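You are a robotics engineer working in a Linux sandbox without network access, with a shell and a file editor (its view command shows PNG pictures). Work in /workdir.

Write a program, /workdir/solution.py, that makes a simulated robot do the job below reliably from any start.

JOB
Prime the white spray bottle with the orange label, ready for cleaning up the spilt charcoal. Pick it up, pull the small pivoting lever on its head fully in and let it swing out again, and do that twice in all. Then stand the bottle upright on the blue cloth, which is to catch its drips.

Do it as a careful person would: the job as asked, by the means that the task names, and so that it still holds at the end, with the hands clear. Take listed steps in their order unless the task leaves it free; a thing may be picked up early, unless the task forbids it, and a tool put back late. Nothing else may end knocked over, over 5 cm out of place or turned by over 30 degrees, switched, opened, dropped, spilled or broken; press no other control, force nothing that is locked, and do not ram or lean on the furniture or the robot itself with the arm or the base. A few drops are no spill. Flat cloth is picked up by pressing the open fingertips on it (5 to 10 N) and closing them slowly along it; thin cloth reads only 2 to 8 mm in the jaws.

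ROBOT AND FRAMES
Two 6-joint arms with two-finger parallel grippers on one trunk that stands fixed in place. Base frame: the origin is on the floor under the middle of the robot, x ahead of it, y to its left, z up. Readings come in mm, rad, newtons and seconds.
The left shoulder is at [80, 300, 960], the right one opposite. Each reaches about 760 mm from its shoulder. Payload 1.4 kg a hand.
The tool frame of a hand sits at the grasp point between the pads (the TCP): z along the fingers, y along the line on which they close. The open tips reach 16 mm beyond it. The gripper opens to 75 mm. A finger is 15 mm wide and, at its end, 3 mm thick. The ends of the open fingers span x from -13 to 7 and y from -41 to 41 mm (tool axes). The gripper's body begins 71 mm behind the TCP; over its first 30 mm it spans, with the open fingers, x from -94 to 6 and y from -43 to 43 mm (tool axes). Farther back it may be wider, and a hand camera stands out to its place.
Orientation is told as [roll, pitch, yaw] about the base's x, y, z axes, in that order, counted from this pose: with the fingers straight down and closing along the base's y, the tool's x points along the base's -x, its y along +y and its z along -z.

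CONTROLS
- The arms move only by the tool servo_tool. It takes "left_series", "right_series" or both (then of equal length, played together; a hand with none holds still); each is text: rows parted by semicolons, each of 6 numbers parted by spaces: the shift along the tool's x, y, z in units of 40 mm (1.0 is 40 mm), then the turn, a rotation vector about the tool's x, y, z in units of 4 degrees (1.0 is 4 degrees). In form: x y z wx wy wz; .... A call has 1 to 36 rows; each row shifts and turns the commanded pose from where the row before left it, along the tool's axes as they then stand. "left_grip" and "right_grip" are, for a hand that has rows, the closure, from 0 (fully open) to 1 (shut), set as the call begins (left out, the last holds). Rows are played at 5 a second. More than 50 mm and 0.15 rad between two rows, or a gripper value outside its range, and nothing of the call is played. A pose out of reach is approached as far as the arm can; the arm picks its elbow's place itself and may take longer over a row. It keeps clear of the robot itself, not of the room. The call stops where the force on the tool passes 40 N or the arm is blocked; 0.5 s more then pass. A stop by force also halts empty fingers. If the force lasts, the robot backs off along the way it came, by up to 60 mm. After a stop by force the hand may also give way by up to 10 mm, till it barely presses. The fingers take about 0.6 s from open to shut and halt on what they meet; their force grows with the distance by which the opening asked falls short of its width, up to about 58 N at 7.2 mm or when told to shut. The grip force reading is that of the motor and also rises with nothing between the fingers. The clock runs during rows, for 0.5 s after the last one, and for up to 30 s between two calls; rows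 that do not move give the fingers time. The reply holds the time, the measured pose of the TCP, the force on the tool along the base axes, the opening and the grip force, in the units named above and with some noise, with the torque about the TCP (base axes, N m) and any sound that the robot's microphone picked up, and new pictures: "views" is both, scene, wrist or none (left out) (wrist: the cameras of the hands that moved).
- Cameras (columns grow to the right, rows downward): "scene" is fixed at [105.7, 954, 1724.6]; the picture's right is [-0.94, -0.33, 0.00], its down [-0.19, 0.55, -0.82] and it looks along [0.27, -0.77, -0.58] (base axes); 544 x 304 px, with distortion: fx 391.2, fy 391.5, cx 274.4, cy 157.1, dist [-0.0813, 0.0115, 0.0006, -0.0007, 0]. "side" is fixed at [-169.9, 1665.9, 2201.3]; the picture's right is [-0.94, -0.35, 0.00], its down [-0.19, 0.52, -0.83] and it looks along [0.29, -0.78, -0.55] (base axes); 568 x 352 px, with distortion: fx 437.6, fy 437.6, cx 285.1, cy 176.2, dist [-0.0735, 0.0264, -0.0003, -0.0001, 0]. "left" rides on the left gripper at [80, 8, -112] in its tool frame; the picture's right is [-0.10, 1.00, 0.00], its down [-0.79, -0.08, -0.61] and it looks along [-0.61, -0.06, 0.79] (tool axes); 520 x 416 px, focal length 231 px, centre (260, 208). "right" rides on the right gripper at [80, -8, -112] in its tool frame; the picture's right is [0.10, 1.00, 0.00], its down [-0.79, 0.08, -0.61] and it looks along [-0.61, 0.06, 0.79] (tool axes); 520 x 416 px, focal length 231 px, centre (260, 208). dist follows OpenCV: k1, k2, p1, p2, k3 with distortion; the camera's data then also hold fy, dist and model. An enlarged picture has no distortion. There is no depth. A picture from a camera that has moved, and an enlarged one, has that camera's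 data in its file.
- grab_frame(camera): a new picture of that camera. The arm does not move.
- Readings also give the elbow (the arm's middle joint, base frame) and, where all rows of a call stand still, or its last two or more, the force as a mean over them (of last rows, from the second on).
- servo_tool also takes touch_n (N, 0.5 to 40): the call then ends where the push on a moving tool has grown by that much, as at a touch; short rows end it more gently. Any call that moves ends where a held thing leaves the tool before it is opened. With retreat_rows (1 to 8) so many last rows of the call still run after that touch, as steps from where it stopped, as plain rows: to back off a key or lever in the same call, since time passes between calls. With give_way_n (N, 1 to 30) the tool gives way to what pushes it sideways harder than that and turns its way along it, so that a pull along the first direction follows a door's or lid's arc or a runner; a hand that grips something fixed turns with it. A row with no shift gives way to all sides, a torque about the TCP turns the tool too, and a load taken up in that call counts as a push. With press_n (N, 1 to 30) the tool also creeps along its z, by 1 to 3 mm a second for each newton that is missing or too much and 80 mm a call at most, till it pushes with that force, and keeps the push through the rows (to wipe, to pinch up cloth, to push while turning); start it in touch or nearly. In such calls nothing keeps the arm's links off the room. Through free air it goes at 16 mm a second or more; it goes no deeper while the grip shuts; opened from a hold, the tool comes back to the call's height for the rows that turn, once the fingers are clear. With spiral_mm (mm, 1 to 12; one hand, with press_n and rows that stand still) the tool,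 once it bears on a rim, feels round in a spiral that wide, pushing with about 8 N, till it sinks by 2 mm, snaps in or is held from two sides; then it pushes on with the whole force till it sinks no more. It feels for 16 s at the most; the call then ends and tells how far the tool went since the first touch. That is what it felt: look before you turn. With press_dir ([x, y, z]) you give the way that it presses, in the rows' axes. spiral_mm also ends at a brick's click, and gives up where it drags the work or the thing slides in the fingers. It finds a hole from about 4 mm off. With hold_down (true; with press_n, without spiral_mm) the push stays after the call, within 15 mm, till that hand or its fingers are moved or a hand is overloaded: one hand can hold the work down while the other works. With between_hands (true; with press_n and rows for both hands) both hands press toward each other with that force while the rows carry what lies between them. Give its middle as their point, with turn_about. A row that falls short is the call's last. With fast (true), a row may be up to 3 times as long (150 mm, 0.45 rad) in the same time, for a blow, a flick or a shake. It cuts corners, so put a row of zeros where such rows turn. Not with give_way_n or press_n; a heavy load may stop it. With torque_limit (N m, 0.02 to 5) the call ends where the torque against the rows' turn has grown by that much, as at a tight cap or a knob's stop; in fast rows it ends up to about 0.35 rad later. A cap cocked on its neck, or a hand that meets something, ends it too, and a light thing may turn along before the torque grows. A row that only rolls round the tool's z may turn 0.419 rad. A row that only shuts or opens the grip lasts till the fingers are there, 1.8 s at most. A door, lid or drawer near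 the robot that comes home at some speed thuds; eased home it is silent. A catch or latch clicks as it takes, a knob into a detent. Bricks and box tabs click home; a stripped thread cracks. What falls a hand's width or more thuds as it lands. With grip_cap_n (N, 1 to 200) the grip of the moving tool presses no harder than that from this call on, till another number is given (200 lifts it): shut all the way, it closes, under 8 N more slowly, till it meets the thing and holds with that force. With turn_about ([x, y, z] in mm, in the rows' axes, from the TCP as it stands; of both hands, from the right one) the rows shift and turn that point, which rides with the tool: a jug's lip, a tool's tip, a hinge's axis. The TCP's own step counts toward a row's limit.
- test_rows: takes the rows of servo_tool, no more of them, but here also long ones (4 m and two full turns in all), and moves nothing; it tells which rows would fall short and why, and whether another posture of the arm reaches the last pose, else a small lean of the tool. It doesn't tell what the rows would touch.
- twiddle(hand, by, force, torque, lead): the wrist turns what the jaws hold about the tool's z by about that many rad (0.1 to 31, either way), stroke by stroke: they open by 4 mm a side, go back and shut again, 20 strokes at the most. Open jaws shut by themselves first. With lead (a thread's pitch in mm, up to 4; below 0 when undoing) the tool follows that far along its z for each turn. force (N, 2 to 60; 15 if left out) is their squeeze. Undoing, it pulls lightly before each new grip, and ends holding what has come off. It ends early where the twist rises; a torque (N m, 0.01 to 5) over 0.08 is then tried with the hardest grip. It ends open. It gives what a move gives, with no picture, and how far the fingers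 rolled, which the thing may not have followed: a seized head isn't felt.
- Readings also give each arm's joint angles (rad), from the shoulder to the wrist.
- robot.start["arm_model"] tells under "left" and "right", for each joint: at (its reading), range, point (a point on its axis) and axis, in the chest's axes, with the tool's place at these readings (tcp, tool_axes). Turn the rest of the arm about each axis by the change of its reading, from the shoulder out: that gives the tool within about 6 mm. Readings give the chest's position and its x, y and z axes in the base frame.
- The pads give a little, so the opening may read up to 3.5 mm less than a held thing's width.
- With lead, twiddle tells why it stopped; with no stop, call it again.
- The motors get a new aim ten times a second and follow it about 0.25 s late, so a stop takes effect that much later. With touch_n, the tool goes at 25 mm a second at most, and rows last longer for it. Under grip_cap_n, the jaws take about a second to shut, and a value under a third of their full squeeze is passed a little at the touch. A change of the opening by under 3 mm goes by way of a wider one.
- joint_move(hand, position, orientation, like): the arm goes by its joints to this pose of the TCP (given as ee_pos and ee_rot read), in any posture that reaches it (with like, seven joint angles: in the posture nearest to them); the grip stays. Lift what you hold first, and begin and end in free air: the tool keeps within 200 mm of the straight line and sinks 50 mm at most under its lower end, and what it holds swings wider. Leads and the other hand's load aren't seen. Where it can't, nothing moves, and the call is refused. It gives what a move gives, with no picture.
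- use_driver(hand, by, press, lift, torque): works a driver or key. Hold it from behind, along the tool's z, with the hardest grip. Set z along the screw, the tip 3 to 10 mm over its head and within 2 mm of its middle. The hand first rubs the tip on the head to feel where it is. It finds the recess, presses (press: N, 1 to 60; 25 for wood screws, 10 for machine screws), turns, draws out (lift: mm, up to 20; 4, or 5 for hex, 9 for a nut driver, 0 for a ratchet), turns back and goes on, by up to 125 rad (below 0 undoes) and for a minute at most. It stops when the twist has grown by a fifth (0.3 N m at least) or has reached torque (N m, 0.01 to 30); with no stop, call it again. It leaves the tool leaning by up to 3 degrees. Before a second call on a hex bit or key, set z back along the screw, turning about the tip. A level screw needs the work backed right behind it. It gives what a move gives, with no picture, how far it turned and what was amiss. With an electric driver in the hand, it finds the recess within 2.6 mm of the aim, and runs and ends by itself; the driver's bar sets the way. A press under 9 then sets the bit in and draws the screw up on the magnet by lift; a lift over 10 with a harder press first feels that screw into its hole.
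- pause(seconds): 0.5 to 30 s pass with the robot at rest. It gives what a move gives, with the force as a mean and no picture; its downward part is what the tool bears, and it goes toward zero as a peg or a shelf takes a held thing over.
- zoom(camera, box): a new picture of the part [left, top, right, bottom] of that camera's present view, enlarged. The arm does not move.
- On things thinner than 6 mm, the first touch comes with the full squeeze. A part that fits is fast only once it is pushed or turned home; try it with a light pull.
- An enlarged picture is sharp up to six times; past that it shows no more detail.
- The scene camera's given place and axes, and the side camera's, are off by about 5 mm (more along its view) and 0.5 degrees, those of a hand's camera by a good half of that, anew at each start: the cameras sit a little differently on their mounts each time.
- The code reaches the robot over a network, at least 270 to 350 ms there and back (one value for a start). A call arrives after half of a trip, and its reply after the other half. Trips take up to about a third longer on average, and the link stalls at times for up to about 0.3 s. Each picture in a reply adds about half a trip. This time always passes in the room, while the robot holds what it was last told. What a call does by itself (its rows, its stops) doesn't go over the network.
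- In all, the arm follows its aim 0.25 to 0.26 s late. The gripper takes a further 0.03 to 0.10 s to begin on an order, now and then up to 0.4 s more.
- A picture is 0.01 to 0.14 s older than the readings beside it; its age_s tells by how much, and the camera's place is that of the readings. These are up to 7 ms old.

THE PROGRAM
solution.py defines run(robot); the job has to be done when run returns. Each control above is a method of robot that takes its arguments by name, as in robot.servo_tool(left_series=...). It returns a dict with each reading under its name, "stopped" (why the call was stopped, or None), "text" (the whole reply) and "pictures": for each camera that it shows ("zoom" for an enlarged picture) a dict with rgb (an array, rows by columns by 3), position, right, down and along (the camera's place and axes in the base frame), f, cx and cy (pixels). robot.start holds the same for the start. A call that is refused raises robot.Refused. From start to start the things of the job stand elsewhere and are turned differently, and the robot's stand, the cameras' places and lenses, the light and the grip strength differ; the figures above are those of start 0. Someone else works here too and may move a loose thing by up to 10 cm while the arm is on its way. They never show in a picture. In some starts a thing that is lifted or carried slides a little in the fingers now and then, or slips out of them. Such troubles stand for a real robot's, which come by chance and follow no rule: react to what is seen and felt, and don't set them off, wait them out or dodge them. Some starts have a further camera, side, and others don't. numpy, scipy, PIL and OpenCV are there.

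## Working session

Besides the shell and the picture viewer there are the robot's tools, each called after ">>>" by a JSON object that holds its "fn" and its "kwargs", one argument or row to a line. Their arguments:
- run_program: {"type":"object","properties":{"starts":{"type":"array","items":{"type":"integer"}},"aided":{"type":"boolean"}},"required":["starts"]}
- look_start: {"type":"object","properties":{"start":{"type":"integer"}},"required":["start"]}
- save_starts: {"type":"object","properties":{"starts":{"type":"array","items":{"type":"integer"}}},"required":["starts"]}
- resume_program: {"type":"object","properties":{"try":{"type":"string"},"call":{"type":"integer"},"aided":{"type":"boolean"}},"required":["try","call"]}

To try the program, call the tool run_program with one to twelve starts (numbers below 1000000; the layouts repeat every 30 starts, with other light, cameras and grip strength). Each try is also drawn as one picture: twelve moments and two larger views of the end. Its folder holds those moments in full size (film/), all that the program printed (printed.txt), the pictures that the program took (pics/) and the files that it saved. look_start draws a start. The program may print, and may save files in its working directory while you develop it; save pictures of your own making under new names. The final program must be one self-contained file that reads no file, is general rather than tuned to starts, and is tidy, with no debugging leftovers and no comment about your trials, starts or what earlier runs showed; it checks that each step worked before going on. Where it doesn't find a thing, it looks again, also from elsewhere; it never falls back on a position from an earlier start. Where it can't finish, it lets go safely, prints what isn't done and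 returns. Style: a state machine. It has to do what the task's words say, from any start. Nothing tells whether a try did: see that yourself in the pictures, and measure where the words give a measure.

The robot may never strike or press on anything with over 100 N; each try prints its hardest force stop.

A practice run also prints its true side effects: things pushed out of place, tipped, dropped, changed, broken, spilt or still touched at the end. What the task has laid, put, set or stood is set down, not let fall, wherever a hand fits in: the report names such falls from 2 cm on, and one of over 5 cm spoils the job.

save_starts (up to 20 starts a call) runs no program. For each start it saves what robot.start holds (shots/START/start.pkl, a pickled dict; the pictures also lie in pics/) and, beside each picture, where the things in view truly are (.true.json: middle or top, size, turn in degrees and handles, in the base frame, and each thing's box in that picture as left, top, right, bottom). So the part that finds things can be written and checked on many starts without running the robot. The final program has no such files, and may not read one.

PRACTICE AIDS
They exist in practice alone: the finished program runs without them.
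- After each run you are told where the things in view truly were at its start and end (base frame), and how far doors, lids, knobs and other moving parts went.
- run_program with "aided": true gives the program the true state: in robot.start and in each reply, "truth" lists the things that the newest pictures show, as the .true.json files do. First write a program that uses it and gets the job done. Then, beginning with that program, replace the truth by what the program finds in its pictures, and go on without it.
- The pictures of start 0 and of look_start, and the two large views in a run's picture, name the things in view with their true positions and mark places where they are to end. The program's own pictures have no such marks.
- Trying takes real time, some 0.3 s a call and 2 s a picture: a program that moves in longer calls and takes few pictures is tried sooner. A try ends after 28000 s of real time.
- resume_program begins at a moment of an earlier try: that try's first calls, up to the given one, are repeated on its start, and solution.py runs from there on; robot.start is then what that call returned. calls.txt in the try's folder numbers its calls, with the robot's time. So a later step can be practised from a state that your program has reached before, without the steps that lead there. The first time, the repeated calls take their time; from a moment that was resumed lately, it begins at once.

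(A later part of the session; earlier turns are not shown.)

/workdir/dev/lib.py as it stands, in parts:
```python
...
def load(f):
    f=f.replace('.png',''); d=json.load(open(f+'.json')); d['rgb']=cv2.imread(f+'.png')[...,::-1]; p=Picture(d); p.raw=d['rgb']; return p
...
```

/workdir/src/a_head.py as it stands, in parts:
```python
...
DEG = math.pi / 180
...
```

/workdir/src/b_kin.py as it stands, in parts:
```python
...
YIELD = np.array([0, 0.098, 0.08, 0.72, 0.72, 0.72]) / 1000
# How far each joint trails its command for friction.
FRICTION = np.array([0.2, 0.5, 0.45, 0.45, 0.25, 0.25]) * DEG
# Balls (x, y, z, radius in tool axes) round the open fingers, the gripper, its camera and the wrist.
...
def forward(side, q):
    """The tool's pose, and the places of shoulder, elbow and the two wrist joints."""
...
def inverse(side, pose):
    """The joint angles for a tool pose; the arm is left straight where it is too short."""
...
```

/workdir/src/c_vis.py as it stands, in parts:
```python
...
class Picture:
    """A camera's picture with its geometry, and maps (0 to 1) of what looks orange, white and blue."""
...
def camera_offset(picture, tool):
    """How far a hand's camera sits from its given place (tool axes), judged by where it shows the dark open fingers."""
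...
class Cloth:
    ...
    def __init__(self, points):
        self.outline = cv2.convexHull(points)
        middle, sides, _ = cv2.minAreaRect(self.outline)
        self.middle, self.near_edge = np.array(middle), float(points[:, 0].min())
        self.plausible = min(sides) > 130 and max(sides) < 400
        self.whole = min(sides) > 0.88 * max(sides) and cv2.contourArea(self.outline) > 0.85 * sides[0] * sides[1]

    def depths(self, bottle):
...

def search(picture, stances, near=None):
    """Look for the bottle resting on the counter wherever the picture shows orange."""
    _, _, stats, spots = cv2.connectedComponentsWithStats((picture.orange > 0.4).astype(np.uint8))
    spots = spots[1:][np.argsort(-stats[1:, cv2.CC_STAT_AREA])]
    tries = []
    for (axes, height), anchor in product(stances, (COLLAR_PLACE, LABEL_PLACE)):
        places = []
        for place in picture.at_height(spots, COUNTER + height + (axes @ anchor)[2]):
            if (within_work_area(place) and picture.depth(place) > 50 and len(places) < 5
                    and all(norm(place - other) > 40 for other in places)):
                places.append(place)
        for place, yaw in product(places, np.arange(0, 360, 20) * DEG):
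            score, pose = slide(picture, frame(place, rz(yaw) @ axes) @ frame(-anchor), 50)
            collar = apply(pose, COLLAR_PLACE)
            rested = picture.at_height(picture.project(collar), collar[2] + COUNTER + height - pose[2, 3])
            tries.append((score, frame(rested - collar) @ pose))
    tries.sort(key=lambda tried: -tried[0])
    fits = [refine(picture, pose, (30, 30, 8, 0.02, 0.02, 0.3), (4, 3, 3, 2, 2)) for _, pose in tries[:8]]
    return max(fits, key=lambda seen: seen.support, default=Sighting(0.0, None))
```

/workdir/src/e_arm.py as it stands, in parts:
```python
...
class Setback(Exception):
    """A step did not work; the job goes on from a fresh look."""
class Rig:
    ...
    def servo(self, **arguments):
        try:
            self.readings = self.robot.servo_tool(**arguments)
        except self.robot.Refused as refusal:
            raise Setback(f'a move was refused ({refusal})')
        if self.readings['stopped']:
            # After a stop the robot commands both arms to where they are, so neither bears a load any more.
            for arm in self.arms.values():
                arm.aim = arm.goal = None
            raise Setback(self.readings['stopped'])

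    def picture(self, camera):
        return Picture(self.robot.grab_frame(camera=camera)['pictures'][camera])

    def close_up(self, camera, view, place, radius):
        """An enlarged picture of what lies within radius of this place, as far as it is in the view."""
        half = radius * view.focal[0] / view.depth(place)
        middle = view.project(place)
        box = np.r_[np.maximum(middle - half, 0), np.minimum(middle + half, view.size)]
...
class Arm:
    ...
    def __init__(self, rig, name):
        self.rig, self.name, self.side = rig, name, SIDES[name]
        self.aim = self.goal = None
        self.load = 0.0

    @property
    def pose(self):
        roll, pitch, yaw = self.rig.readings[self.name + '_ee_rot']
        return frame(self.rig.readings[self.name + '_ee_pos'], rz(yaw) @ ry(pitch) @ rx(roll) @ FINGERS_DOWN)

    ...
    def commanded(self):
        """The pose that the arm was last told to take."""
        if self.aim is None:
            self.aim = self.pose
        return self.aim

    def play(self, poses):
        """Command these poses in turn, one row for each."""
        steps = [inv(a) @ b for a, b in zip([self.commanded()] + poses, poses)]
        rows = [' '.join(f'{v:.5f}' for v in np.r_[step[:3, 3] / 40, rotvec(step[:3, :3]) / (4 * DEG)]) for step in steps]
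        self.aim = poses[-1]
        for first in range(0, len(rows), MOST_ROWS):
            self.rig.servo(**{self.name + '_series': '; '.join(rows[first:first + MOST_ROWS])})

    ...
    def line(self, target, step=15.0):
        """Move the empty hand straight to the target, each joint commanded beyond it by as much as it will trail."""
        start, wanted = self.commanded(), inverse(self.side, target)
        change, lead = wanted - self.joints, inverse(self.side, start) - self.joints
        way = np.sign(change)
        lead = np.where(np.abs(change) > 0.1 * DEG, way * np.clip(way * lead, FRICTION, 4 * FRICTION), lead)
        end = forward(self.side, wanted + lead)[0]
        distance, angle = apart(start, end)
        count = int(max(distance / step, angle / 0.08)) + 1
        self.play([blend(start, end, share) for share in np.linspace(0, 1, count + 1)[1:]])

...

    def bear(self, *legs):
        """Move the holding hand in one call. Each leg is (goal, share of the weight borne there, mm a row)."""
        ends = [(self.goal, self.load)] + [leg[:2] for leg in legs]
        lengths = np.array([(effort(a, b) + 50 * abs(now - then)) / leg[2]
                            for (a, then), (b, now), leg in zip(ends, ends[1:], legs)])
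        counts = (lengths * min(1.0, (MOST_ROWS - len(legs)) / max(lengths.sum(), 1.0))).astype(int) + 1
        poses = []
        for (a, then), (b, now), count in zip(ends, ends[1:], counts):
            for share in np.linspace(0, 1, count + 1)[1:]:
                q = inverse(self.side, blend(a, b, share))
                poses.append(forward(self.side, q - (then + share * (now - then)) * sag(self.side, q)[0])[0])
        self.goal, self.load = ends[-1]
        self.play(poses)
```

```bash
cd /workdir && cat src/f_job.py dev/debug.py
```

```text
# ---------------------------------------------------------------- the job

STROKES = 2
MOST_SETBACKS = 10
GOOD_SUPPORT = 0.45
HEAD_OPENING = (17, 29)
LEVER_IN_OPENING = (42, 57)
FIXED_DOUBT = (30, 30, 8, 0.02, 0.02, 0.3)
FIRST_DOUBT = (20, 20, 20, 0.08, 0.08, 0.15)
NEXT_DOUBT = (8, 8, 8, 0.025, 0.025, 0.025)


class State(Enum):
    READY = auto()
    SURVEY = auto()
    PICK = auto()
    LIFT = auto()
    PUMP = auto()
    DELIVER = auto()
    RECOVER = auto()
    PARK = auto()
    END = auto()


class Job:
    def __init__(self, robot):
        self.rig = Rig(robot)
        self.cameras = [name for name in ('scene', 'side') if name in robot.start['pictures']]
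        self.bottle = self.cloth = None
        self.holder = self.in_hand = self.rest_height = self.pinch_face = None
        self.near_bottle = set()
        self.strokes = self.setbacks = 0
        self.stood_on_cloth = self.done = False

    def run(self):
        state = State.READY
        while state is not State.END:
            try:
                state = getattr(self, state.name.lower())()
            except Setback as setback:
                print(f'{state.name}: {setback}')
                self.setbacks += 1
                state = State.RECOVER if self.setbacks < MOST_SETBACKS + 4 else State.END
        if self.strokes < STROKES:
            print(f'Not done: the lever was pulled {self.strokes} of {STROKES} times.')
        print('Done: the bottle is primed and stands on the cloth.' if self.done
              else 'Not done: the bottle was not stood on the cloth.')

    # ------------------------------------------------------------ states

    def ready(self):
        """Bring both hands up from beside the counter, to where they hide little of it."""
        pictures = [Picture(self.rig.readings['pictures'][camera]) for camera in self.cameras]
        seen = max((search(picture, STANDING) for picture in pictures), key=lambda seen: seen.support)
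        self.bottle = seen.pose if seen.support > GOOD_SUPPORT else None
        for arm in self.rig.arms.values():
            pose = arm.pose
            arm.line(frame((-20, 30 * arm.side, max(0.0, 1030 - pose[2, 3]))) @ pose, 30)
            arm.travel(home(arm.side), self.obstacles(arm))
        return State.SURVEY

    def survey(self):
        """Find bottle and cloth, and decide what is left to do."""
        if not (self.look_from_afar() or self.look_with_hands()):
            raise Setback('the bottle or the cloth was not found')
        if not is_upright(self.bottle):
            raise Setback('the bottle is lying')
        if self.stood_on_cloth and self.cloth.room(self.bottle) > -5:
            self.done = True
            return State.PARK
        self.stood_on_cloth = False
        return State.PICK

    def pick(self):
        """Close the fingers on the bottle's head."""
        plan = plan_pick(self.bottle, self.cloth, self.strokes == STROKES)
        if plan is None:
            raise Setback('the bottle is out of reach')
        name, from_nozzle, skew = plan
        arm, grip = self.rig.arms[name], head_grip(from_nozzle, skew)
        self.make_room(self.other(arm), balls(arm.side, inverse(arm.side, self.bottle @ grip)))
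        arm.travel(backed(self.bottle @ grip, STANDOFF), self.obstacles(arm))
        self.steer_in(arm, lambda distance: backed(self.bottle @ grip, distance))
        arm.set_opening(0)
        if not HEAD_OPENING[0] < arm.opening < HEAD_OPENING[1]:
            raise Setback(f'the fingers closed to {arm.opening:.0f} mm, which is not the head')
        self.holder, self.in_hand = arm, inv(head_grip(from_nozzle, 0))
        arm.goal, arm.load = arm.pose, 0.0
        self.rest_height = arm.goal[2, 3]
        return State.LIFT

    def lift(self):
        """Take up the weight, raise the bottle and hold it where the other hand can work the lever."""
        arm, to_pump = self.holder, self.strokes < STROKES
        up = plan_lift_off(arm.side, arm.goal)
        plan = None if up is None else plan_holding(arm.side, up, self.in_hand, self.cloth, to_pump)
        if plan is None:
            raise Setback('there is no place to hold the bottle')
        pose, self.pinch_face = plan
        arm.bear((arm.goal, 1.0, 10), (up, 1.0, 7), (pose, 1.0, 12))
        self.check_hold()
        if arm.pose[2, 3] < self.rest_height + CARRY_HEIGHT / 2:
            raise Setback('the bottle did not come off the counter')
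        return State.PUMP if to_pump else State.DELIVER

    def pump(self):
        """Pinch lever and collar together and let go, until that has been done twice."""
        arm, face = self.other(self.holder), self.pinch_face
        arm.travel(lever_line(self.bottle, face, STANDOFF), self.obstacles(arm))
        self.steer_in(arm, lambda distance: lever_line(self.bottle, face, distance))
        while self.strokes < STROKES:
            try:
                arm.set_opening(0)
            finally:
                closed = arm.opening
                self.strokes += LEVER_IN_OPENING[0] < closed < LEVER_IN_OPENING[1]
            arm.set_opening(75)
            self.check_grip()
            if not LEVER_IN_OPENING[0] < closed < LEVER_IN_OPENING[1]:
                raise Setback(f'the fingers closed to {closed:.0f} mm, which is not the lever pulled in')
        self.back_off(arm)
        self.send_home(arm)
        return State.DELIVER

    def deliver(self):
        """Stand the bottle on the cloth, or else where the other hand can take it there."""
        arm = self.holder
        self.check_hold()
        self.cloth = find_cloth([self.rig.picture(camera) for camera in self.cameras]) or self.cloth
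        hand = at_height(arm.goal, self.rest_height + CARRY_HEIGHT)
        over_cloth = plan_placing(arm.side, hand, self.in_hand, self.cloth)
        pose = over_cloth if over_cloth is not None else plan_handover(arm.side, hand, self.in_hand, self.cloth)
        if pose is None:
            raise Setback('the cloth is out of reach')
        self.set_down(pose)
        self.release()
        self.stood_on_cloth = over_cloth is not None
        self.back_off(arm)
        self.send_home(arm)
        return State.SURVEY

    def recover(self):
        """Get both hands free and clear of the bottle, leaving it standing if it is still held."""
        holder = self.holder
        holding = holder is not None and holder.opening > HEAD_OPENING[0]
        for arm in [arm for arm in self.near_bottle if arm is not holder]:
            arm.set_opening(75)
            if holder is not None and (not holding or holder.goal is None):
                # The bottle has come down, perhaps with its head on these fingers: they follow it first.
                arm.line(raised(arm.pose, -PUMP_HEIGHT), 8)
            self.back_off(arm)
        if holder is not None:
            if holding and holder.goal is not None:
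                self.set_down(holder.goal)
            self.release()
            self.back_off(holder)
        for arm in self.rig.arms.values():
            self.send_home(arm)
        return State.SURVEY if self.setbacks < MOST_SETBACKS else State.END

    def park(self):
        for arm in self.rig.arms.values():
            self.send_home(arm)
        return State.END

    # ------------------------------------------------------------ looking

    def look_from_afar(self):
        """Find bottle and cloth with the fixed cameras."""
        views = {camera: self.rig.picture(camera) for camera in self.cameras}
        self.cloth = find_cloth(views.values()) or self.cloth
        for stances in (STANDING, LYING):
            rough = [(search(view, stances), camera) for camera, view in views.items()]
            for seen, camera in sorted(rough, key=lambda found: -found[0].support):
                if seen.support > 0.25:
                    picture = self.rig.close_up(camera, views[camera], apply(seen.pose, (0, 0, 135)), 180)
                    seen = search(picture, stances)
                    if seen.support > 0.6:
                        self.bottle = seen.pose
                        return self.cloth is not None
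        self.bottle = None
        return False

    def look_with_hands(self):
        """Look for what is missing with the hands' cameras, from several sides."""
        for name, yaw in product(('right', 'left'), (-35, 0, 35)):
            arm = self.rig.arms[name]
            arm.travel(frame((310, 290 * arm.side, 1130), pointing((yaw - 20 * arm.side) * DEG, 45 * DEG)),
                       self.obstacles(arm))
            picture = self.rig.picture(name)
            self.cloth = self.cloth or find_cloth([picture])
            if self.bottle is None:
                seen = search(picture, STANDING + LYING)
                self.bottle = seen.pose if seen.support > 0.55 else None
            if self.bottle is not None and self.cloth is not None:
                return True
        return False

    def sight(self, arm, window, doubt, yaws=(0,), trust=1.0):
        """Correct the bottle's pose by this hand's camera."""
        seen = track(self.rig.picture(arm.name), self.bottle, window, doubt, yaws)
        if seen.support < 0.3:
            raise Setback(f'the {arm.name} camera does not show the bottle where it was')
        self.bottle = blend(self.bottle, seen.pose, trust)

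    def check_grip(self):
        if self.holder is not None and self.holder.opening < HEAD_OPENING[0]:
            raise Setback('the bottle slipped out of the fingers')

    def check_hold(self):
        """See how the bottle sits in the fingers now."""
        arm = self.holder
        self.check_grip()
        self.bottle = arm.pose @ self.in_hand
        self.sight(arm, 20, (6, 6, 6, 0.03, 0.03, 0.03))
        self.in_hand = inv(arm.pose) @ self.bottle
        if inv(self.in_hand)[2, 3] > 266:
            raise Setback('the bottle has slid to the end of the grip')

    # ------------------------------------------------------------ moving

    def other(self, arm):
        return next(other for other in self.rig.arms.values() if other is not arm)

    def obstacles(self, arm):
        other = self.other(arm)
        found = [MAST_BALLS, balls(other.side, other.joints)]
        if self.bottle is not None:
            found.append(np.c_[apply(self.bottle, BOTTLE_BALLS[:, :3]), BOTTLE_BALLS[:, 3]])
        return np.vstack(found)

    def send(self, arm, pose):
        if effort(arm.pose, pose) > 40:
            arm.travel(pose, self.obstacles(arm))
            self.check_grip()

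    def send_home(self, arm):
        self.send(arm, home(arm.side))

    def make_room(self, arm, needed):
        """Keep this arm well away from these balls."""
        crowded = gap(balls(arm.side, inverse(arm.side, home(arm.side))), needed) < 90
        self.send(arm, aside(arm.side) if crowded else home(arm.side))

    def steer_in(self, arm, target):
        """Bring the open hand to target(0) by stages, correcting by its camera; target takes the distance left."""
        self.sight(arm, 60, FIRST_DOUBT, (0, -0.3, 0.3))
        for distance, tolerance in ((STANDOFF, 25), (65, 8), (35, 3.5), (0, 3)):
            for _ in range(4):
                self.check_grip()
                goal = target(distance)
                miss, angle = apart(arm.pose, goal)
                if miss < tolerance and angle < (1.5 + tolerance / 4) * DEG:
                    break
                if margin(inverse(arm.side, goal)) < -0.03:
                    raise Setback(f'the {arm.name} hand does not reach the bottle from here')
                if distance < STANDOFF:
                    self.near_bottle.add(arm)
                arm.line(goal)
                self.sight(arm, 25, NEXT_DOUBT, trust=1.0 if distance else 0.6)
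        if apart(arm.pose, target(0))[0] > 8:
            raise Setback(f'the {arm.name} hand did not get to the bottle')

    def set_down(self, above):
        """Carry the bottle to this pose, lower it and hand its weight back, until the arm pushes neither way."""
        arm = self.holder
        down = at_height(above, self.rest_height - 3)
        arm.bear((above, arm.load, 12), (down, arm.load, 6), (down, 0.0, 9))
        for _ in range(3):
            if apart(arm.pose, arm.goal)[0] > 4:
                arm.bear((arm.pose, 0.0, 6))
        self.check_grip()
        self.bottle = arm.pose @ self.in_hand

    def release(self):
        arm = self.holder
        arm.set_opening(75)
        self.holder, arm.goal = None, None

    def back_off(self, arm):
        """Draw the open hand back level, as far as the arm allows."""
        pose = arm.pose
        away = -rz(heading(pose[:, 2]))[:, 0]
        ways = [frame(distance * away) @ pose for distance in np.arange(STANDOFF, 0, -10)]
        arm.line(next((way for way in ways if ease(arm.side, [way]) > 0.03), ways[-1]))
        self.near_bottle.discard(arm)


def run(robot):
    Job(robot).run()


# ---- development instrumentation
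import pickle as _pk
_log=open('log.txt','w')
def L(*a): print(*a,file=_log,flush=True)
def _r(v,n=0): return ' '.join(('%%.%df'%n)%x for x in np.ravel(v))
def _pose(T): return '[%s yaw %.0f dip %.1f roll %.1f]'%(_r(T[:3,3]),heading(T[:,2])/DEG,-math.asin(T[2,2])/DEG,math.asin(T[2,1])/DEG)
def _bot(T): return '[%s yaw %.0f tilt %s]'%(_r(T[:3,3]),heading(T[:,0])/DEG,_r(T[:2,2]/DEG,1)) if T is not None else None
_n=[0]; _last=[0]; _sights=[]
def _truth(r):
    t={x['name']:x for x in r.get('truth',[])} if isinstance(r,dict) else {}
    if 'spray bottle' in t and _last[0]!=(k:=(t['spray bottle']['centre'],t.get('spray bottle trigger',{}).get('now'))):
        _last[0]=k; L('    TRUE',t['spray bottle']['centre'],t['spray bottle'].get('yaw'),t.get('spray bottle trigger',{}).get('now'))
class _Spy:
    def __init__(s,r): s._r=r; s.start=r.start; s.Refused=r.Refused
    def __getattr__(s,k):
        def f(**a):
            r=getattr(s._r,k)(**a); _n[0]+=1
            if k=='servo_tool':
                h='left' if 'left_series' in a else 'right'; roll,pitch,yaw=r[h+'_ee_rot']
                L('  #%d %.0fs'%(_n[0],r['clock']),h[0],a[h+'_series'].count(';')+1,'rows',a.get(h+'_grip',''),_pose(frame(r[h+'_ee_pos'],rz(yaw)@ry(pitch)@rx(roll)@FINGERS_DOWN)),'open',r['left_opening'],r['right_opening'],'F',_r(r[h+'_wrist_force']),r[h+'_gripper_force'],r['stopped'] or '',[l for l in r['text'].split('\n') if 'sound' in l] or '')
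            _truth(r); return r
        return f
def _wrap(cls,name,after=None,before=None):
    old=getattr(cls,name)
    def new(self,*a,**k):
        if before: before(self,*a,**k)
        try: out=old(self,*a,**k)
        except Setback as e:
            if before: L('  SETBACK',e)
            raise
        if after: after(self,out,*a,**k)
        return out
    setattr(cls,name,new)
for _s in State:
    if _s is not State.END: _wrap(Job,_s.name.lower(),before=lambda j,n=_s.name:L(n,'bottle',_bot(j.bottle),'cloth',None if j.cloth is None else _r(j.cloth.middle)))
_track=track
def track(picture,guess,window,doubt,yaws=(0,)):
    s=_track(picture,guess,window,doubt,yaws); _sights.append((_n[0],guess,s.pose,s.support)); _pk.dump(_sights,open('sights.pkl','wb'))
    L('  #%d sight %.2f moved %s / %.1f'%(_n[0],s.support,_r(apply(s.pose,COLLAR_PLACE)-apply(guess,COLLAR_PLACE)),apart(s.pose,guess)[1]/DEG)); return s
_search=search
def search(picture,stances,**k):
    s=_search(picture,stances,**k); L('  #%d search %d %.2f'%(_n[0],len(stances),s.support),_bot(s.pose)); return s
_wrap(Job,'sight',after=lambda j,o,arm,*a,**k:L('     tcp in bottle',_pose(inv(j.bottle)@arm.pose),'bottle',_bot(j.bottle)))
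_wrap(Arm,'bear',after=lambda a,o,*x,**k:L('     err',_r(a.pose[:3,3]-a.goal[:3,3]),'%.1f'%(apart(a.pose,a.goal)[1]/DEG),'lead %.0f %.1f'%(apart(a.pose,a.aim)[0],apart(a.pose,a.aim)[1]/DEG),'model %.1f'%(a.load*sag(a.side,inverse(a.side,a.goal))[1]/DEG),'margin %.2f'%margin(a.joints)))
_play=Arm.play; _fr=[]
def _pl(a,poses):
    q0=a.joints; a0=a.commanded(); _play(a,poses); _fr.append((a.name,a.load,q0,a.joints,inverse(a.side,a0),inverse(a.side,a.aim),len(poses))); _pk.dump(_fr,open('friction.pkl','wb'))
Arm.play=_pl
def run(robot):
    Job(_Spy(robot)).run()
```

```bash
cd /workdir && cat dev/t_fric.py dev/summ2.py dev/lib.py dev/t_track.py dev/t_sights.py; python3 dev/t_fric.py 2>&1 | tail -30; ls runs
```

```text
exec(open('/workdir/dev/lib.py').read())
import pickle
for d in sorted(glob.glob('/workdir/runs/%s*/friction.pkl'%sys.argv[1])):
  for name in ('left','right'):
    D=[x for x in pickle.load(open(d,'rb')) if x[1]==0 and x[6]<=9 and x[0]==name]
    if len(D)<5: continue
    q0,q1,a0,a1=[np.array([x[k] for x in D])/DEG for k in (2,3,4,5)]
    o=[]
    for j in range(6):
        mv=(q1-q0)[:,j]; e=(a1-q1)[:,j]; up=e[mv>0.4]; dn=e[mv<-0.4]
        o.append('%5.2f±%.2f/%5.2f±%.2f'%(np.median(up) if len(up) else np.nan,up.std() if len(up) else 0,np.median(dn) if len(dn) else np.nan,dn.std() if len(dn) else 0))
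    print(d.split('/')[-2][9:],name[0],' | '.join(o))
import sys,glob,re,os
import numpy as np
for d in sorted(glob.glob('/workdir/runs/'+sys.argv[1]+'*'),key=lambda d:(d.split('/')[-1][:3],int(d.split('start')[-1]))):
    if not os.path.exists(d+'/log.txt'): continue
    L=open(d+'/log.txt').read().split('\n'); state=''; ev=[]; sup=[]; lead=[]; lift=[]; last=None; F=0; trig=[]; pin=[]; tcp=''; mv=[]
    for l in L:
        m=re.match(r'([A-Z_]+) bottle',l)
        if m: state=m.group(1); ev.append(state[:2].lower() if state not in('RECOVER',) else 'REC')
        m=re.search(r'sight ([\d.]+) moved (\S+) (\S+) (\S+) / ([\d.]+)',l)
        if m: sup.append(float(m.group(1))); mv.append(float(m.group(5)))
        m=re.search(r'lead \d+ ([\d.]+)',l)
        if m: lead.append(float(m.group(1)))
        m=re.search(r'tcp in bottle \[(.*?)\]',l)
        if m: tcp=m.group(1)
        m=re.search(r'rows 1.0 .* open (\S+) (\S+)',l)
        if m: pin.append('%s(%s)'%(m.group(1) if ' l ' in l else m.group(2),' '.join(tcp.split()[:3])))
        m=re.search(r' F (\S+) (\S+) (\S+)',l)
        if m: F=max(F,np.linalg.norm([float(x) for x in m.groups()]))
        m=re.search(r'TRUE \[(.*?)\] (\S+) (\S+)',l)
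        if m:
            p=np.array([float(x) for x in m.group(1).split(',')])
            if last is not None and state in('READY','SURVEY','PICK','RECOVER','PARK') and np.linalg.norm(p-last)>8: ev.append('MOVED%s'%(p-last).astype(int).tolist())
            if m.group(3) not in('None',) and float(m.group(3))>2: trig.append('%s@%d'%(m.group(3),p[2]-1045))
            last=p
        if 'SETBACK' in l: ev.append('<%s>'%l.replace('  SETBACK ','').replace('; the commanded pose is now the measured one','').replace('stopped in ','').replace('the held thing left the tool','slip')[:60])
    print(d.split('/')[-1],' '.join(ev)); print('     sup %s turn %.0f lead %.1f F %.0f trig %s'%(np.round(sorted(sup)[:2],2),max(mv+[0]),max(lead+[0]),F,trig),'grips',' '.join(pin))
import json,glob,time,sys,os
exec(''.join(open('/workdir/src/'+f).read() for f in sorted(os.listdir('/workdir/src')) if f.endswith('.py')))
def load(f):
    f=f.replace('.png',''); d=json.load(open(f+'.json')); d['rgb']=cv2.imread(f+'.png')[...,::-1]; p=Picture(d); p.raw=d['rgb']; return p
def draw(pic,pose,z=2):
    im=cv2.resize(np.ascontiguousarray(pic.raw[...,::-1]),None,fx=z,fy=z,interpolation=cv2.INTER_CUBIC)
    if pose is not None:
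        pts,n,s=visible_edges(pic,pose,2.0)
        for q,k in zip(pic.project(apply(pose,pts)),s): cv2.circle(im,tuple(np.round((q+.5)*z-.5).astype(int)),1,(255,255,0) if k else (0,200,0),-1)
    return im
def lay(i):
    th={}
    for f in glob.glob(f'/workdir/shots/{i%30}/pics/*.true.json'):
        for t in json.load(open(f))['things']: th.setdefault(t['name'],t)
    b=th['spray bottle']; n=np.radians(b['yaw']+180)
    return frame(np.r_[b['centre'][:2],910],rz(n))@frame([-2.5,0,0]),np.array(th['face cloth']['centre'][:2])
exec(open('/workdir/dev/t_sights.py').read().split("if __name__")[0])
from multiprocessing import Pool
def one(run):
    out=[]; prev=None
    for f,(n,g,p,s) in sights(run):
        pic=load(f)
        first=prev is None or prev[0]!=f[-9:] or n-prev[1]>2
        chained=not first and apart(g,prev[3])[0]<0.01
        guess=prev[2] if chained else g
        if first and norm(apply(g,COLLAR_PLACE)-pic.eye)>200: r=track(pic,guess,60,FIRST_DOUBT,(0,-0.3,0.3))
        else: r=track(pic,guess,25,NEXT_DOUBT)
        d=apply(r.pose,COLLAR_PLACE)-apply(guess,COLLAR_PLACE)
        out.append((run,n,s,r.support,norm(d) if chained else np.nan,apart(r.pose,guess)[1]/DEG if chained else np.nan,norm(apply(r.pose,COLLAR_PLACE)-apply(p,COLLAR_PLACE))))
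        prev=(f[-9:],n,r.pose,p)
    return out
if __name__=='__main__':
    runs=sorted(os.path.basename(os.path.dirname(f)) for pat in (sys.argv[1:] or ['01[35]*']) for f in glob.glob('/workdir/runs/%s/sights.pkl'%pat))
    R=Pool(os.cpu_count()).map(one,runs)
    for r in R:
        a=np.array([x[2:] for x in r]); print(r[0][0],len(r),'sup old %.2f new %.2f min %s'%(a[:,0].mean(),a[:,1].mean(),np.round(np.sort(a[:,1])[:3],2)),'jump %.1f max %.1f ang %.2f max %.1f'%(np.nanmean(a[:,2]),np.nanmax(a[:,2]),np.nanmean(a[:,3]),np.nanmax(a[:,3])),'diff max %.1f'%a[:,4].max())
    a=np.array([x[2:] for r in R for x in r]); print('ALL',np.round(np.nanmean(a,0),3))
exec(open('/workdir/dev/lib.py').read())
import pickle
def hand_pics(run):
    fs=sorted(glob.glob(f'/workdir/runs/{run}/pics/*_left.png')+glob.glob(f'/workdir/runs/{run}/pics/*_right.png'))
    return [f for f in fs if not os.path.basename(f).startswith('000')]
def sights(run):
    return list(zip(hand_pics(run),pickle.load(open(f'/workdir/runs/{run}/sights.pkl','rb'))))
if __name__=='__main__':
    run=sys.argv[1]; S=sights(run); ims=[]
    for k in map(int,sys.argv[2:]):
        f,(n,g,p,s)=S[k]; im=draw(load(f),p,1.5); cv2.putText(im,'%s #%d %.2f'%(os.path.basename(f),n,s),(5,20),0,0.6,(255,0,255),2); ims.append(im)
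    while len(ims)%2: ims.append(ims[0]*0)
    cv2.imwrite('/workdir/dev/v.png',np.vstack([np.hstack(ims[i:i+2]) for i in range(0,len(ims),2)]))
Traceback (most recent call last):
  File "/workdir/dev/t_fric.py", line 3, in <module>
    for d in sorted(glob.glob('/workdir/runs/%s*/friction.pkl'%sys.argv[1])):
                                                               ~~~~~~~~^^^
IndexError: list index out of range
003_start11
003_start25
004_start25
005_start18
005_start8
006_start0
006_start17
007_start0
008_start0
009_start0
010_start0
011_start0
012_start0
013_start30
013_start47
014_start47
015_start61
015_start62
015_start63
015_start66
015_start68
015_start72
015_start81
015_start83
016_start62
016_start64
016_start67
016_start69
016_start73
016_start76
016_start79
016_start80
016_start82
016_start87
```

```bash
cd /workdir && python3 dev/t_fric.py 015; python3 dev/t_fric.py 016
```

```text
61 l  0.11±0.00/-0.19±0.03 |  0.58±0.12/-0.34±0.17 |  0.51±0.27/-0.46±0.13 |  0.39±0.23/-0.54±0.31 |  0.39±0.07/-0.39±0.00 |  0.36±0.00/-0.22±0.01
61 r  0.23±0.06/-0.28±0.08 |  0.66±0.51/-0.92±0.02 |  0.14±0.29/-1.10±0.61 |  1.27±0.34/-0.50±0.09 |  0.21±0.09/-0.47±0.00 |  0.30±0.14/-0.43±0.16
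62 r  0.23±0.12/-0.08±0.35 |  0.36±0.11/-0.32±0.20 |  0.25±0.33/-0.69±0.21 |  0.71±0.28/-0.54±0.27 |  0.44±0.36/-0.11±0.25 |  0.24±0.13/-0.23±0.10
63 l  0.12±0.09/-0.14±0.15 |  0.49±0.12/-0.75±0.09 |  0.42±0.19/-0.73±0.14 |  0.72±0.20/ 0.11±0.26 |  0.19±0.05/-0.37±0.14 |  0.27±0.09/-0.01±0.04
63 r  0.14±0.01/-0.10±0.12 |  0.42±0.08/-0.60±0.00 |  0.52±0.00/-0.13±0.16 | -0.14±0.19/-0.30±0.07 |  0.23±0.03/-0.56±0.00 |  0.43±0.15/-0.13±0.17
66 l  0.92±0.00/-0.13±0.12 |  0.87±0.14/-0.37±0.20 |  0.16±0.46/-1.07±0.26 |  0.91±0.41/-0.31±0.08 |  0.67±0.39/-0.18±0.21 |  0.22±0.13/-0.31±0.13
66 r   nan±0.00/-0.29±0.11 |  0.56±0.15/-0.44±0.00 |  0.30±0.17/-0.36±0.22 |  0.61±0.05/-0.48±0.33 |   nan±0.00/-0.58±0.24 |   nan±0.00/-0.18±0.11
68 l  0.23±0.14/-0.40±0.34 |  0.58±0.14/-0.44±0.27 |  0.19±0.31/-0.58±0.25 |  0.73±0.76/-0.37±0.56 |  0.16±0.17/-0.38±0.40 |  0.32±0.20/-0.15±0.31
68 r  0.01±0.18/-0.40±0.18 |  0.44±0.17/-0.49±0.17 |  0.13±0.00/-0.62±0.35 |  0.45±0.35/-0.37±0.33 |  0.09±0.28/-0.43±0.19 |  0.27±0.22/-0.56±0.21
72 l  1.96±0.00/-0.19±0.10 |  0.38±0.23/-0.50±0.31 |  0.41±0.19/-0.07±0.54 |  0.10±0.30/-0.09±0.19 |  2.32±0.00/-0.25±0.16 |  0.12±0.28/-0.10±0.03
72 r  0.08±0.06/-0.35±0.06 |  0.82±0.09/-0.39±0.11 |  0.55±0.07/-0.70±0.18 |  0.39±0.30/-0.75±0.26 |  0.13±0.23/-0.18±0.00 |   nan±0.00/-0.41±0.12
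81 l  0.25±0.00/-0.21±0.09 |  0.51±0.03/-0.56±0.02 |  0.55±0.17/-0.75±0.16 |  0.53±0.00/ 0.04±0.31 |  0.26±0.09/-0.20±0.00 |  0.50±0.00/-0.29±0.02
81 r  0.13±0.05/-0.21±0.18 |  0.84±0.26/-0.62±0.00 |  0.15±0.06/-0.92±0.24 |  0.68±0.26/-0.54±0.22 |  0.23±0.12/-0.26±0.00 |  0.32±0.08/-0.34±0.00
83 l  0.31±0.05/-0.31±0.24 |  0.72±0.15/ 0.16±0.54 |   nan±0.00/-0.58±0.20 |  0.62±0.54/-0.55±0.00 |  0.36±0.21/-0.27±0.24 |  0.20±0.12/-0.47±0.16
83 r  0.17±0.00/-0.37±0.20 |  0.33±0.09/-0.60±0.06 |  0.75±0.00/-0.45±0.33 |  0.24±0.38/-0.39±0.19 |  0.14±0.00/-0.54±0.30 |  0.38±0.09/-0.39±0.29
62 l -0.09±0.13/-0.39±0.10 |  0.19±0.69/-2.43±0.68 | -0.89±0.60/-1.98±0.65 |  3.70±1.08/ 2.70±0.44 |  0.09±0.42/-0.14±0.94 |  0.24±0.32/-0.04±0.43
62 r  0.17±0.07/-0.23±0.05 |  0.30±0.19/-1.07±0.24 |  0.77±0.18/-0.36±0.36 |  0.37±0.37/-0.64±0.31 |  0.17±0.22/-0.17±0.18 |  0.20±0.18/-0.26±0.23
64 l  0.30±0.13/-0.24±0.14 |  0.84±0.14/-0.42±0.29 |  0.29±0.29/-0.92±0.28 |  0.54±0.24/-0.58±0.26 |  0.56±0.28/-0.16±0.27 |  0.17±0.14/-0.49±0.06
64 r  0.02±0.22/-0.16±0.13 |  0.74±0.03/-0.59±0.03 |  0.59±0.00/-0.87±0.18 |  0.17±0.14/-0.39±0.00 |  0.25±0.38/-0.21±0.07 |  0.01±0.09/-0.57±0.12
67 l  0.20±0.00/-0.15±0.09 |  0.53±0.14/-0.68±0.01 |  0.41±0.00/-0.46±0.06 |  0.33±0.19/-0.34±0.06 |  0.39±0.09/-0.29±0.08 |  0.32±0.14/-0.38±0.23
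67 r  0.11±0.05/-0.34±0.20 |  0.55±0.07/-0.90±0.19 |  0.76±0.30/-0.63±0.12 |  0.14±0.12/-0.45±0.51 |  0.10±0.07/-0.54±0.00 |  0.06±0.16/-0.10±0.32
69 l  0.08±0.19/-0.28±0.05 |  0.64±0.09/-0.62±0.02 |  0.48±0.13/-0.90±0.14 |  0.17±0.36/-0.05±0.15 |  0.18±0.36/-0.54±0.06 |  0.03±0.14/-0.43±0.14
69 r  0.17±0.07/-0.26±0.06 |  0.71±0.16/-0.73±0.00 |  0.97±0.00/-0.72±0.22 |  1.09±0.07/-0.83±0.22 |  0.42±0.04/-0.36±0.03 |  0.15±0.00/-0.48±0.20
73 l   nan±0.00/-0.17±0.04 |  0.75±0.18/-0.43±0.04 |  0.25±0.00/-1.01±0.34 |  0.81±0.51/ 0.24±0.00 |   nan±0.00/-0.39±0.01 |  0.44±0.11/-0.28±0.17
73 r  0.06±0.00/-0.10±0.26 |  0.62±0.08/-0.22±0.24 |  0.50±0.00/-0.92±0.11 |  0.01±0.08/-0.32±0.28 |  0.44±0.14/ 0.33±0.27 |  0.12±0.00/-0.18±0.22
76 l  0.82±0.00/-0.09±0.04 |  0.67±0.20/-0.39±0.23 |  0.49±0.18/-0.58±0.44 |  0.14±0.55/-0.76±0.00 |  0.91±0.00/-0.20±0.09 |  0.30±0.06/-0.33±0.19
76 r  0.34±0.00/-0.04±0.10 |  0.53±0.13/-0.77±0.14 |  0.69±0.04/-0.77±0.41 |  0.61±0.58/-0.54±0.06 |  0.14±0.16/-0.32±0.04 |  0.37±0.00/-0.37±0.06
79 l  0.12±0.05/-0.25±0.21 |  0.56±0.10/-0.44±0.14 |  0.35±0.19/-0.56±0.22 |  0.42±0.36/-0.14±0.17 |  0.22±0.09/-0.29±0.36 |  0.39±0.08/-0.30±0.21
79 r  0.32±0.00/-0.25±0.05 |  0.41±0.12/-0.43±0.01 |  0.08±0.00/-0.47±0.33 |  0.50±0.00/-0.31±0.24 |  0.65±0.00/-0.18±0.21 |  0.50±0.00/-0.32±0.15
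80 l  0.22±0.07/-0.31±0.11 |  0.64±0.07/-0.48±0.25 |  0.65±0.12/-0.49±0.18 |  0.10±0.19/-0.28±0.21 |  0.23±0.18/-0.43±0.23 |  0.33±0.08/-0.34±0.10
80 r -0.03±0.19/-0.37±0.11 |  0.31±0.11/-0.48±0.16 |  0.23±0.17/-0.43±0.17 |  0.39±0.17/-0.50±0.42 | -0.08±0.42/-0.57±0.21 |  0.23±0.17/-0.50±0.20
82 l  0.08±0.08/-0.49±0.18 |  0.60±0.50/-0.49±0.44 | -0.08±0.00/-0.61±0.96 |  0.09±0.49/-0.10±0.00 |  0.28±0.15/-0.53±0.00 |  0.10±0.41/-0.07±0.46
82 r  0.14±0.02/-0.07±0.15 |  0.63±0.14/-0.39±0.04 |  0.36±0.15/-0.66±0.24 |  0.11±0.36/-0.69±0.10 |  0.08±0.00/-0.40±0.19 | -0.09±0.26/-0.31±0.12
87 l  0.11±0.10/-0.20±0.07 |  0.69±0.25/-0.56±0.16 |  0.46±0.05/-0.54±0.10 |  0.22±0.15/-0.66±0.00 |  0.08±0.08/-0.46±0.16 |  0.08±0.00/-0.46±0.08
87 r  0.23±0.08/-0.07±0.08 |  0.51±0.14/-0.63±0.36 |  0.75±0.25/-0.66±0.14 |  0.42±0.00/-0.51±0.30 |  0.25±0.21/-0.22±0.00 |  0.29±0.15/-0.29±0.03
```

```bash
cd /workdir && cp -r src /tmp/src_016 && python3 - <<'EOF'
import re
def sub(f,a,b,n=1):
    s=open(f).read(); assert s.count(a)>=1,(f,a); assert n!=1 or s.count(a)==1,(f,a,s.count(a)); open(f,'w').write(s.replace(a,b))
sub('src/b_kin.py','''# How far each joint trails its command for friction.
FRICTION = np.array([0.2, 0.5, 0.45, 0.45, 0.25, 0.25]) * DEG''','''# How far each joint trails its command for friction, at the least.
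FRICTION = np.array([0.15, 0.45, 0.4, 0.3, 0.2, 0.2]) * DEG''')
E='src/e_arm.py'
sub(E,'''            for arm in self.arms.values():
                arm.aim = arm.goal = None
            raise Setback(self.readings['stopped'])

    def picture(self, camera):
        return Picture(self.robot.grab_frame(camera=camera)['pictures'][camera])
''','''            for arm in self.arms.values():
                arm.goal, arm.trail = None, np.zeros(6)
            raise Setback(self.readings['stopped'])

    def picture(self, camera):
        self.readings = self.robot.grab_frame(camera=camera)
        picture = Picture(self.readings['pictures'][camera])
        if camera in self.arms:
            picture.eye += self.arms[camera].pose[:3, :3] @ self.arms[camera].camera_offset
        return picture
''')
sub(E,'''        self.aim = self.goal = None
        self.load = 0.0
''','''        self.aim = self.goal = None
        self.load, self.trail = 0.0, np.zeros(6)
        self.camera_offset = camera_offset(Picture(rig.readings['pictures'][name]), self.pose)
''')
sub(E,'''        """The pose that the arm was last told to take."""
        if self.aim is None:
            self.aim = self.pose
        return self.aim
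''','''        """The pose that the arm is told to take: known while it holds the bottle, else judged from where it is."""
        return self.aim if self.goal is not None else forward(self.side, self.joints + self.trail)[0]
''')
sub(E,'''        self.aim = poses[-1]
        for first''','''        joints = self.joints
        for command in (inverse(self.side, pose) for pose in poses):
            joints = np.clip(joints, command - FRICTION, command + FRICTION)
        self.aim, self.trail = poses[-1], command - joints
        for first''')
sub(E,'''        change, lead = wanted - self.joints, inverse(self.side, start) - self.joints
        way = np.sign(change)
        lead = np.where(np.abs(change) > 0.1 * DEG, way * np.clip(way * lead, FRICTION, 4 * FRICTION), lead)
''','''        change = wanted - self.joints
        lead = np.where(np.abs(change) > 0.1 * DEG, np.sign(change) * FRICTION, self.trail)
''')
sub(E,'''    def bear(self, *legs):''','''    def begin_holding(self):
        self.aim, self.goal, self.load = self.commanded(), self.pose, 0.0

    def bear(self, *legs):''')
F='src/f_job.py'
sub(F,'''        arm.goal, arm.load = arm.pose, 0.0
''','''        arm.begin_holding()
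''')
sub(F,'LEVER_IN_OPENING = (42, 57)','LEVER_IN_OPENING = (37, 57)')
sub('src/c_vis.py','def search(picture, stances, near=None):','def search(picture, stances):')
sub('src/c_vis.py','''        self.whole = min(sides) > 0.88 * max(sides) and cv2.contourArea(self.outline) > 0.85 * sides[0] * sides[1]
''','')
EOF
grep -n "whole" src/*.py dev/*.py; python3 - <<'EOF'
import pickle
s=pickle.load(open('/workdir/shots/0/start.pkl','rb')); print(s.keys()); print(s['text'][:1500])
EOF
grep -n "grab_frame" runs/016_start62/calls.txt | head -3; sed -n 1,60p runs/016_start62/log.txt
```

```text
src/b_kin.py:68:    """Balls (x, y, z, radius) round the whole arm."""
dev/t_find.py:7:        o.append((np.round(c.middle-cl).tolist(),c.whole) if c else None)
dict_keys(['stopped', 'text', 'clock', 'left_ee_pos', 'left_ee_rot', 'left_wrist_force', 'left_torque', 'left_opening', 'left_gripper_force', 'left_joint angles', 'left_elbow', 'right_ee_pos', 'right_ee_rot', 'right_wrist_force', 'right_torque', 'right_opening', 'right_gripper_force', 'right_joint angles', 'right_elbow', 'chest position', 'chest axes', 'pictures', 'arm_model'])
clock: 0.0
left_ee_pos: [303.1, 300.0, 890.8]
left_ee_rot: [-0.009, 0.007, 0.0]
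left_wrist_force: [-1.6, 0.1, 0.0]
left_torque: [-0.02, 0.03, 0.04]
left_opening: 75.3
left_gripper_force: 0.1
left_joint angles: [-0.005, 0.127, 0.0, 2.054, 0.967, 1.562, -0.005]
left_elbow: [114.4, 301.6, 1221.0]
right_ee_pos: [305.3, -301.9, 884.3]
right_ee_rot: [-0.005, 0.002, 0.002]
right_wrist_force: [0.0, -0.6, -0.2]
right_torque: [-0.02, -0.01, -0.02]
right_opening: 74.9
right_gripper_force: 0.1
right_joint angles: [-0.003, 0.14, 0.0, 2.066, 0.937, 1.576, -0.005]
right_elbow: [118.8, -299.2, 1219.8]
chest position: [-0.0, 0.1, 960.0]
chest axes: [[1.0, 0.0, 0.0], [0.0, 1.0, 0.0], [0.0, 0.0, 1.0]]
5:5 12.1 s grab_frame
6:6 12.7 s grab_frame
9:9 17.5 s grab_frame
READY bottle None cloth None
  #0 search 1 0.70 [546 -243 905 yaw 15 tilt -0.6 0.7]
  #0 search 1 0.93 [548 -247 903 yaw 12 tilt 0.2 1.0]
  #1 3s l 6 rows  [378 326 1015 yaw -74 dip 89.6 roll -0.4] open 75.1 74.9 F -5 -1 -4 0.1  
    TRUE [550.0, -242.0, 1045.0] -167.0 -0.0
  #2 6s l 12 rows  [321 308 1136 yaw 0 dip 10.2 roll 0.4] open 75.1 74.9 F 1 0 3 0.1  
  #3 8s r 6 rows  [285 -328 1031 yaw 64 dip 89.7 roll 0.2] open 75.1 74.9 F -2 0 -3 0.1  
  #4 12s r 12 rows  [319 -310 1150 yaw -0 dip 10.3 roll -0.3] open 75.1 74.9 F -1 -2 -0 0.1  
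SURVEY bottle [548 -247 903 yaw 12 tilt 0.2 1.0] cloth None
  #6 search 1 0.70 [546 -243 905 yaw 15 tilt -0.6 0.7]
  #6 search 1 0.94 [548 -247 903 yaw 12 tilt 0.1 1.0]
  #7 search 1 0.97 [551 -233 906 yaw 14 tilt -0.1 -0.9]
PICK bottle [551 -233 906 yaw 14 tilt -0.1 -0.9] cloth 671 134
  #8 17s r 5 rows  [438 -266 1164 yaw 13 dip 6.5 roll 0.7] open 75.1 74.9 F -2 -0 -2 0.2  
  #9 sight 0.83 moved -0 -5 -5 / 1.6
     tcp in bottle [-115 0 265 yaw 1 dip 7.4 roll 0.9] bottle [554 -242 901 yaw 13 tilt -0.9 -0.0]
  #10 20s r 4 rows  [492 -255 1155 yaw 12 dip 5.6 roll -0.3] open 75.1 74.9 F -3 -2 -1 0.1  
  #11 sight 0.65 moved 2 -1 1 / 0.5
     tcp in bottle [-62 1 254 yaw 0 dip 6.6 roll 0.2] bottle [557 -244 902 yaw 12 tilt -1.1 0.2]
  #12 22s r 3 rows  [524 -248 1158 yaw 12 dip 4.7 roll -0.6] open 75.1 74.9 F 1 -0 1 0.0  
  #13 sight 0.68 moved 1 -0 1 / 1.4
     tcp in bottle [-29 2 255 yaw -1 dip 6.1 roll -0.5] bottle [559 -243 903 yaw 13 tilt -1.4 -0.2]
  #14 24s r 3 rows  [558 -242 1151 yaw 13 dip 4.8 roll 0.0] open 75.1 74.9 F -4 -0 -1 0.0  
  #15 sight 0.53 moved -1 -1 0 / 1.1
     tcp in bottle [6 1 248 yaw -0 dip 5.8 roll 0.4] bottle [557 -245 903 yaw 14 tilt -1.0 0.1]
  #16 26s r 1 rows  [558 -242 1154 yaw 14 dip 4.9 roll -0.4] open 75.1 74.9 F -2 0 -2 0.0  
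  #17 sight 0.53 moved -0 -2 -0 / 0.5
     tcp in bottle [6 1 251 yaw 0 dip 5.8 roll 0.2] bottle [557 -247 903 yaw 14 tilt -1.0 0.4]
  #18 29s r 4 rows 1.0 [558 -243 1154 yaw 14 dip 4.8 roll -0.5] open 75.1 24.1 F -2 0 0 52.6  
LIFT bottle [557 -247 903 yaw 14 tilt -1.0 0.4] cloth 671 134
  #19 36s r 34 rows  [604 -69 1215 yaw 59 dip 5.1 roll 0.0] open 75.1 24.1 F -10 -3 -14 52.1  
    TRUE [598.0, -71.0, 1101.0] -122.0 -0.0
     err -2 -3 -1 0.9 lead 70 13.1 model 12.5 margin 0.30
  #20 sight 0.50 moved 0 -0 2 / 0.5
     tcp in bottle [5 0 249 yaw 0 dip 5.8 roll 0.4] bottle [605 -72 966 yaw 59 tilt -0.7 -0.4]
PUMP bottle [605 -72 966 yaw 59 tilt -0.7 -0.4] cloth 671 134
  #21 41s l 13 rows  [505 3 1152 yaw -31 dip -23.0 roll 0.6] open 75.1 24.1 F -2 3 2 0.2  
  #22 sight 0.56 moved 7 -9 17 / 2.8
     tcp in bottle [18 136 176 yaw -90 dip -20.1 roll 0.8] bottle [618 -89 983 yaw 58 tilt -2.4 1.7]
  #23 43s l 2 rows  [517 -7 1171 yaw -32 dip -25.7 roll 0.1] open 75.1 24.1 F -4 3 -1 0.1  
  #24 sight 0.52 moved -5 6 -6 / 1.4
     tcp in bottle [13 111 198 yaw -90 dip -24.0 roll -0.4] bottle [611 -78 977 yaw 58 tilt -1.7 0.4]
  #25 45s l 4 rows  [558 -30 1170 yaw -32 dip -25.1 roll 0.3] open 75.1 24.1 F -7 3 -2 0.1  
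  #26 sight 0.50 moved -1 3 -1 / 0.6
     tcp in bottle [14 62 196 yaw -91 dip -23.7 roll -0.1] bottle [609 -75 976 yaw 59 tilt -1.4 0.4]
  #27 47s l 1 rows  [556 -26 1156 yaw -32 dip -22.9 roll 0.7] open 75.1 24.1 F 4 -3 -1 0.0  
  #28 sight 0.53 moved -3 2 -4 / 0.8
     tcp in bottle [16 61 185 yaw -90 dip -22.1 roll -0.0] bottle [604 -70 972 yaw 59 tilt -1.1 -0.3]
  #29 49s l 2 rows  [550 -21 1177 yaw -31 dip -24.8 roll 0.6] open 75.1 24.1 F 3 -1 -2 0.1  
  #30 sight 0.48 moved 2 -1 2 / 0.9
     tcp in bottle [17 72 204 yaw -89 dip -23.3 roll -0.1] bottle [609 -73 975 yaw 58 tilt -1.7 0.1]
  #31 52s l 4 rows  [581 -41 1168 yaw -32 dip -24.7 roll 0.8] open 75.1 24.1 F -5 4 -2 0.1  
  #32 sight 0.47 moved -3 3 -6 / 1.4
     tcp in bottle [15 30 199 yaw -91 dip -24.4 roll -0.1] bottle [602 -67 969 yaw 59 tilt -0.7 -0.6]
  #33 53s l 1 rows  [580 -36 1152 yaw -31 dip -21.8 roll 1.1] open 75.1 24.1 F 6 -4 0 0.1  
  #34 sight 0.50 moved 0 -1 2 / 0.5
     tcp in bottle [18 35 181 yaw -90 dip -21.3 roll -0.3] bottle [604 -67 971 yaw 59 tilt -1.1 -0.9]
  #35 55s l 2 rows  [576 -38 1165 yaw -32 dip -23.0 roll 1.4] open 75.1 24.1 F 4 -3 -2 0.1  
  #36 sight 0.51 moved 0 -3 3 / 0.6
     tcp in bottle [18 39 191 yaw -90 dip -22.2 roll 0.6] bottle [604 -73 974 yaw 59 tilt -1.1 -0.3]
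```

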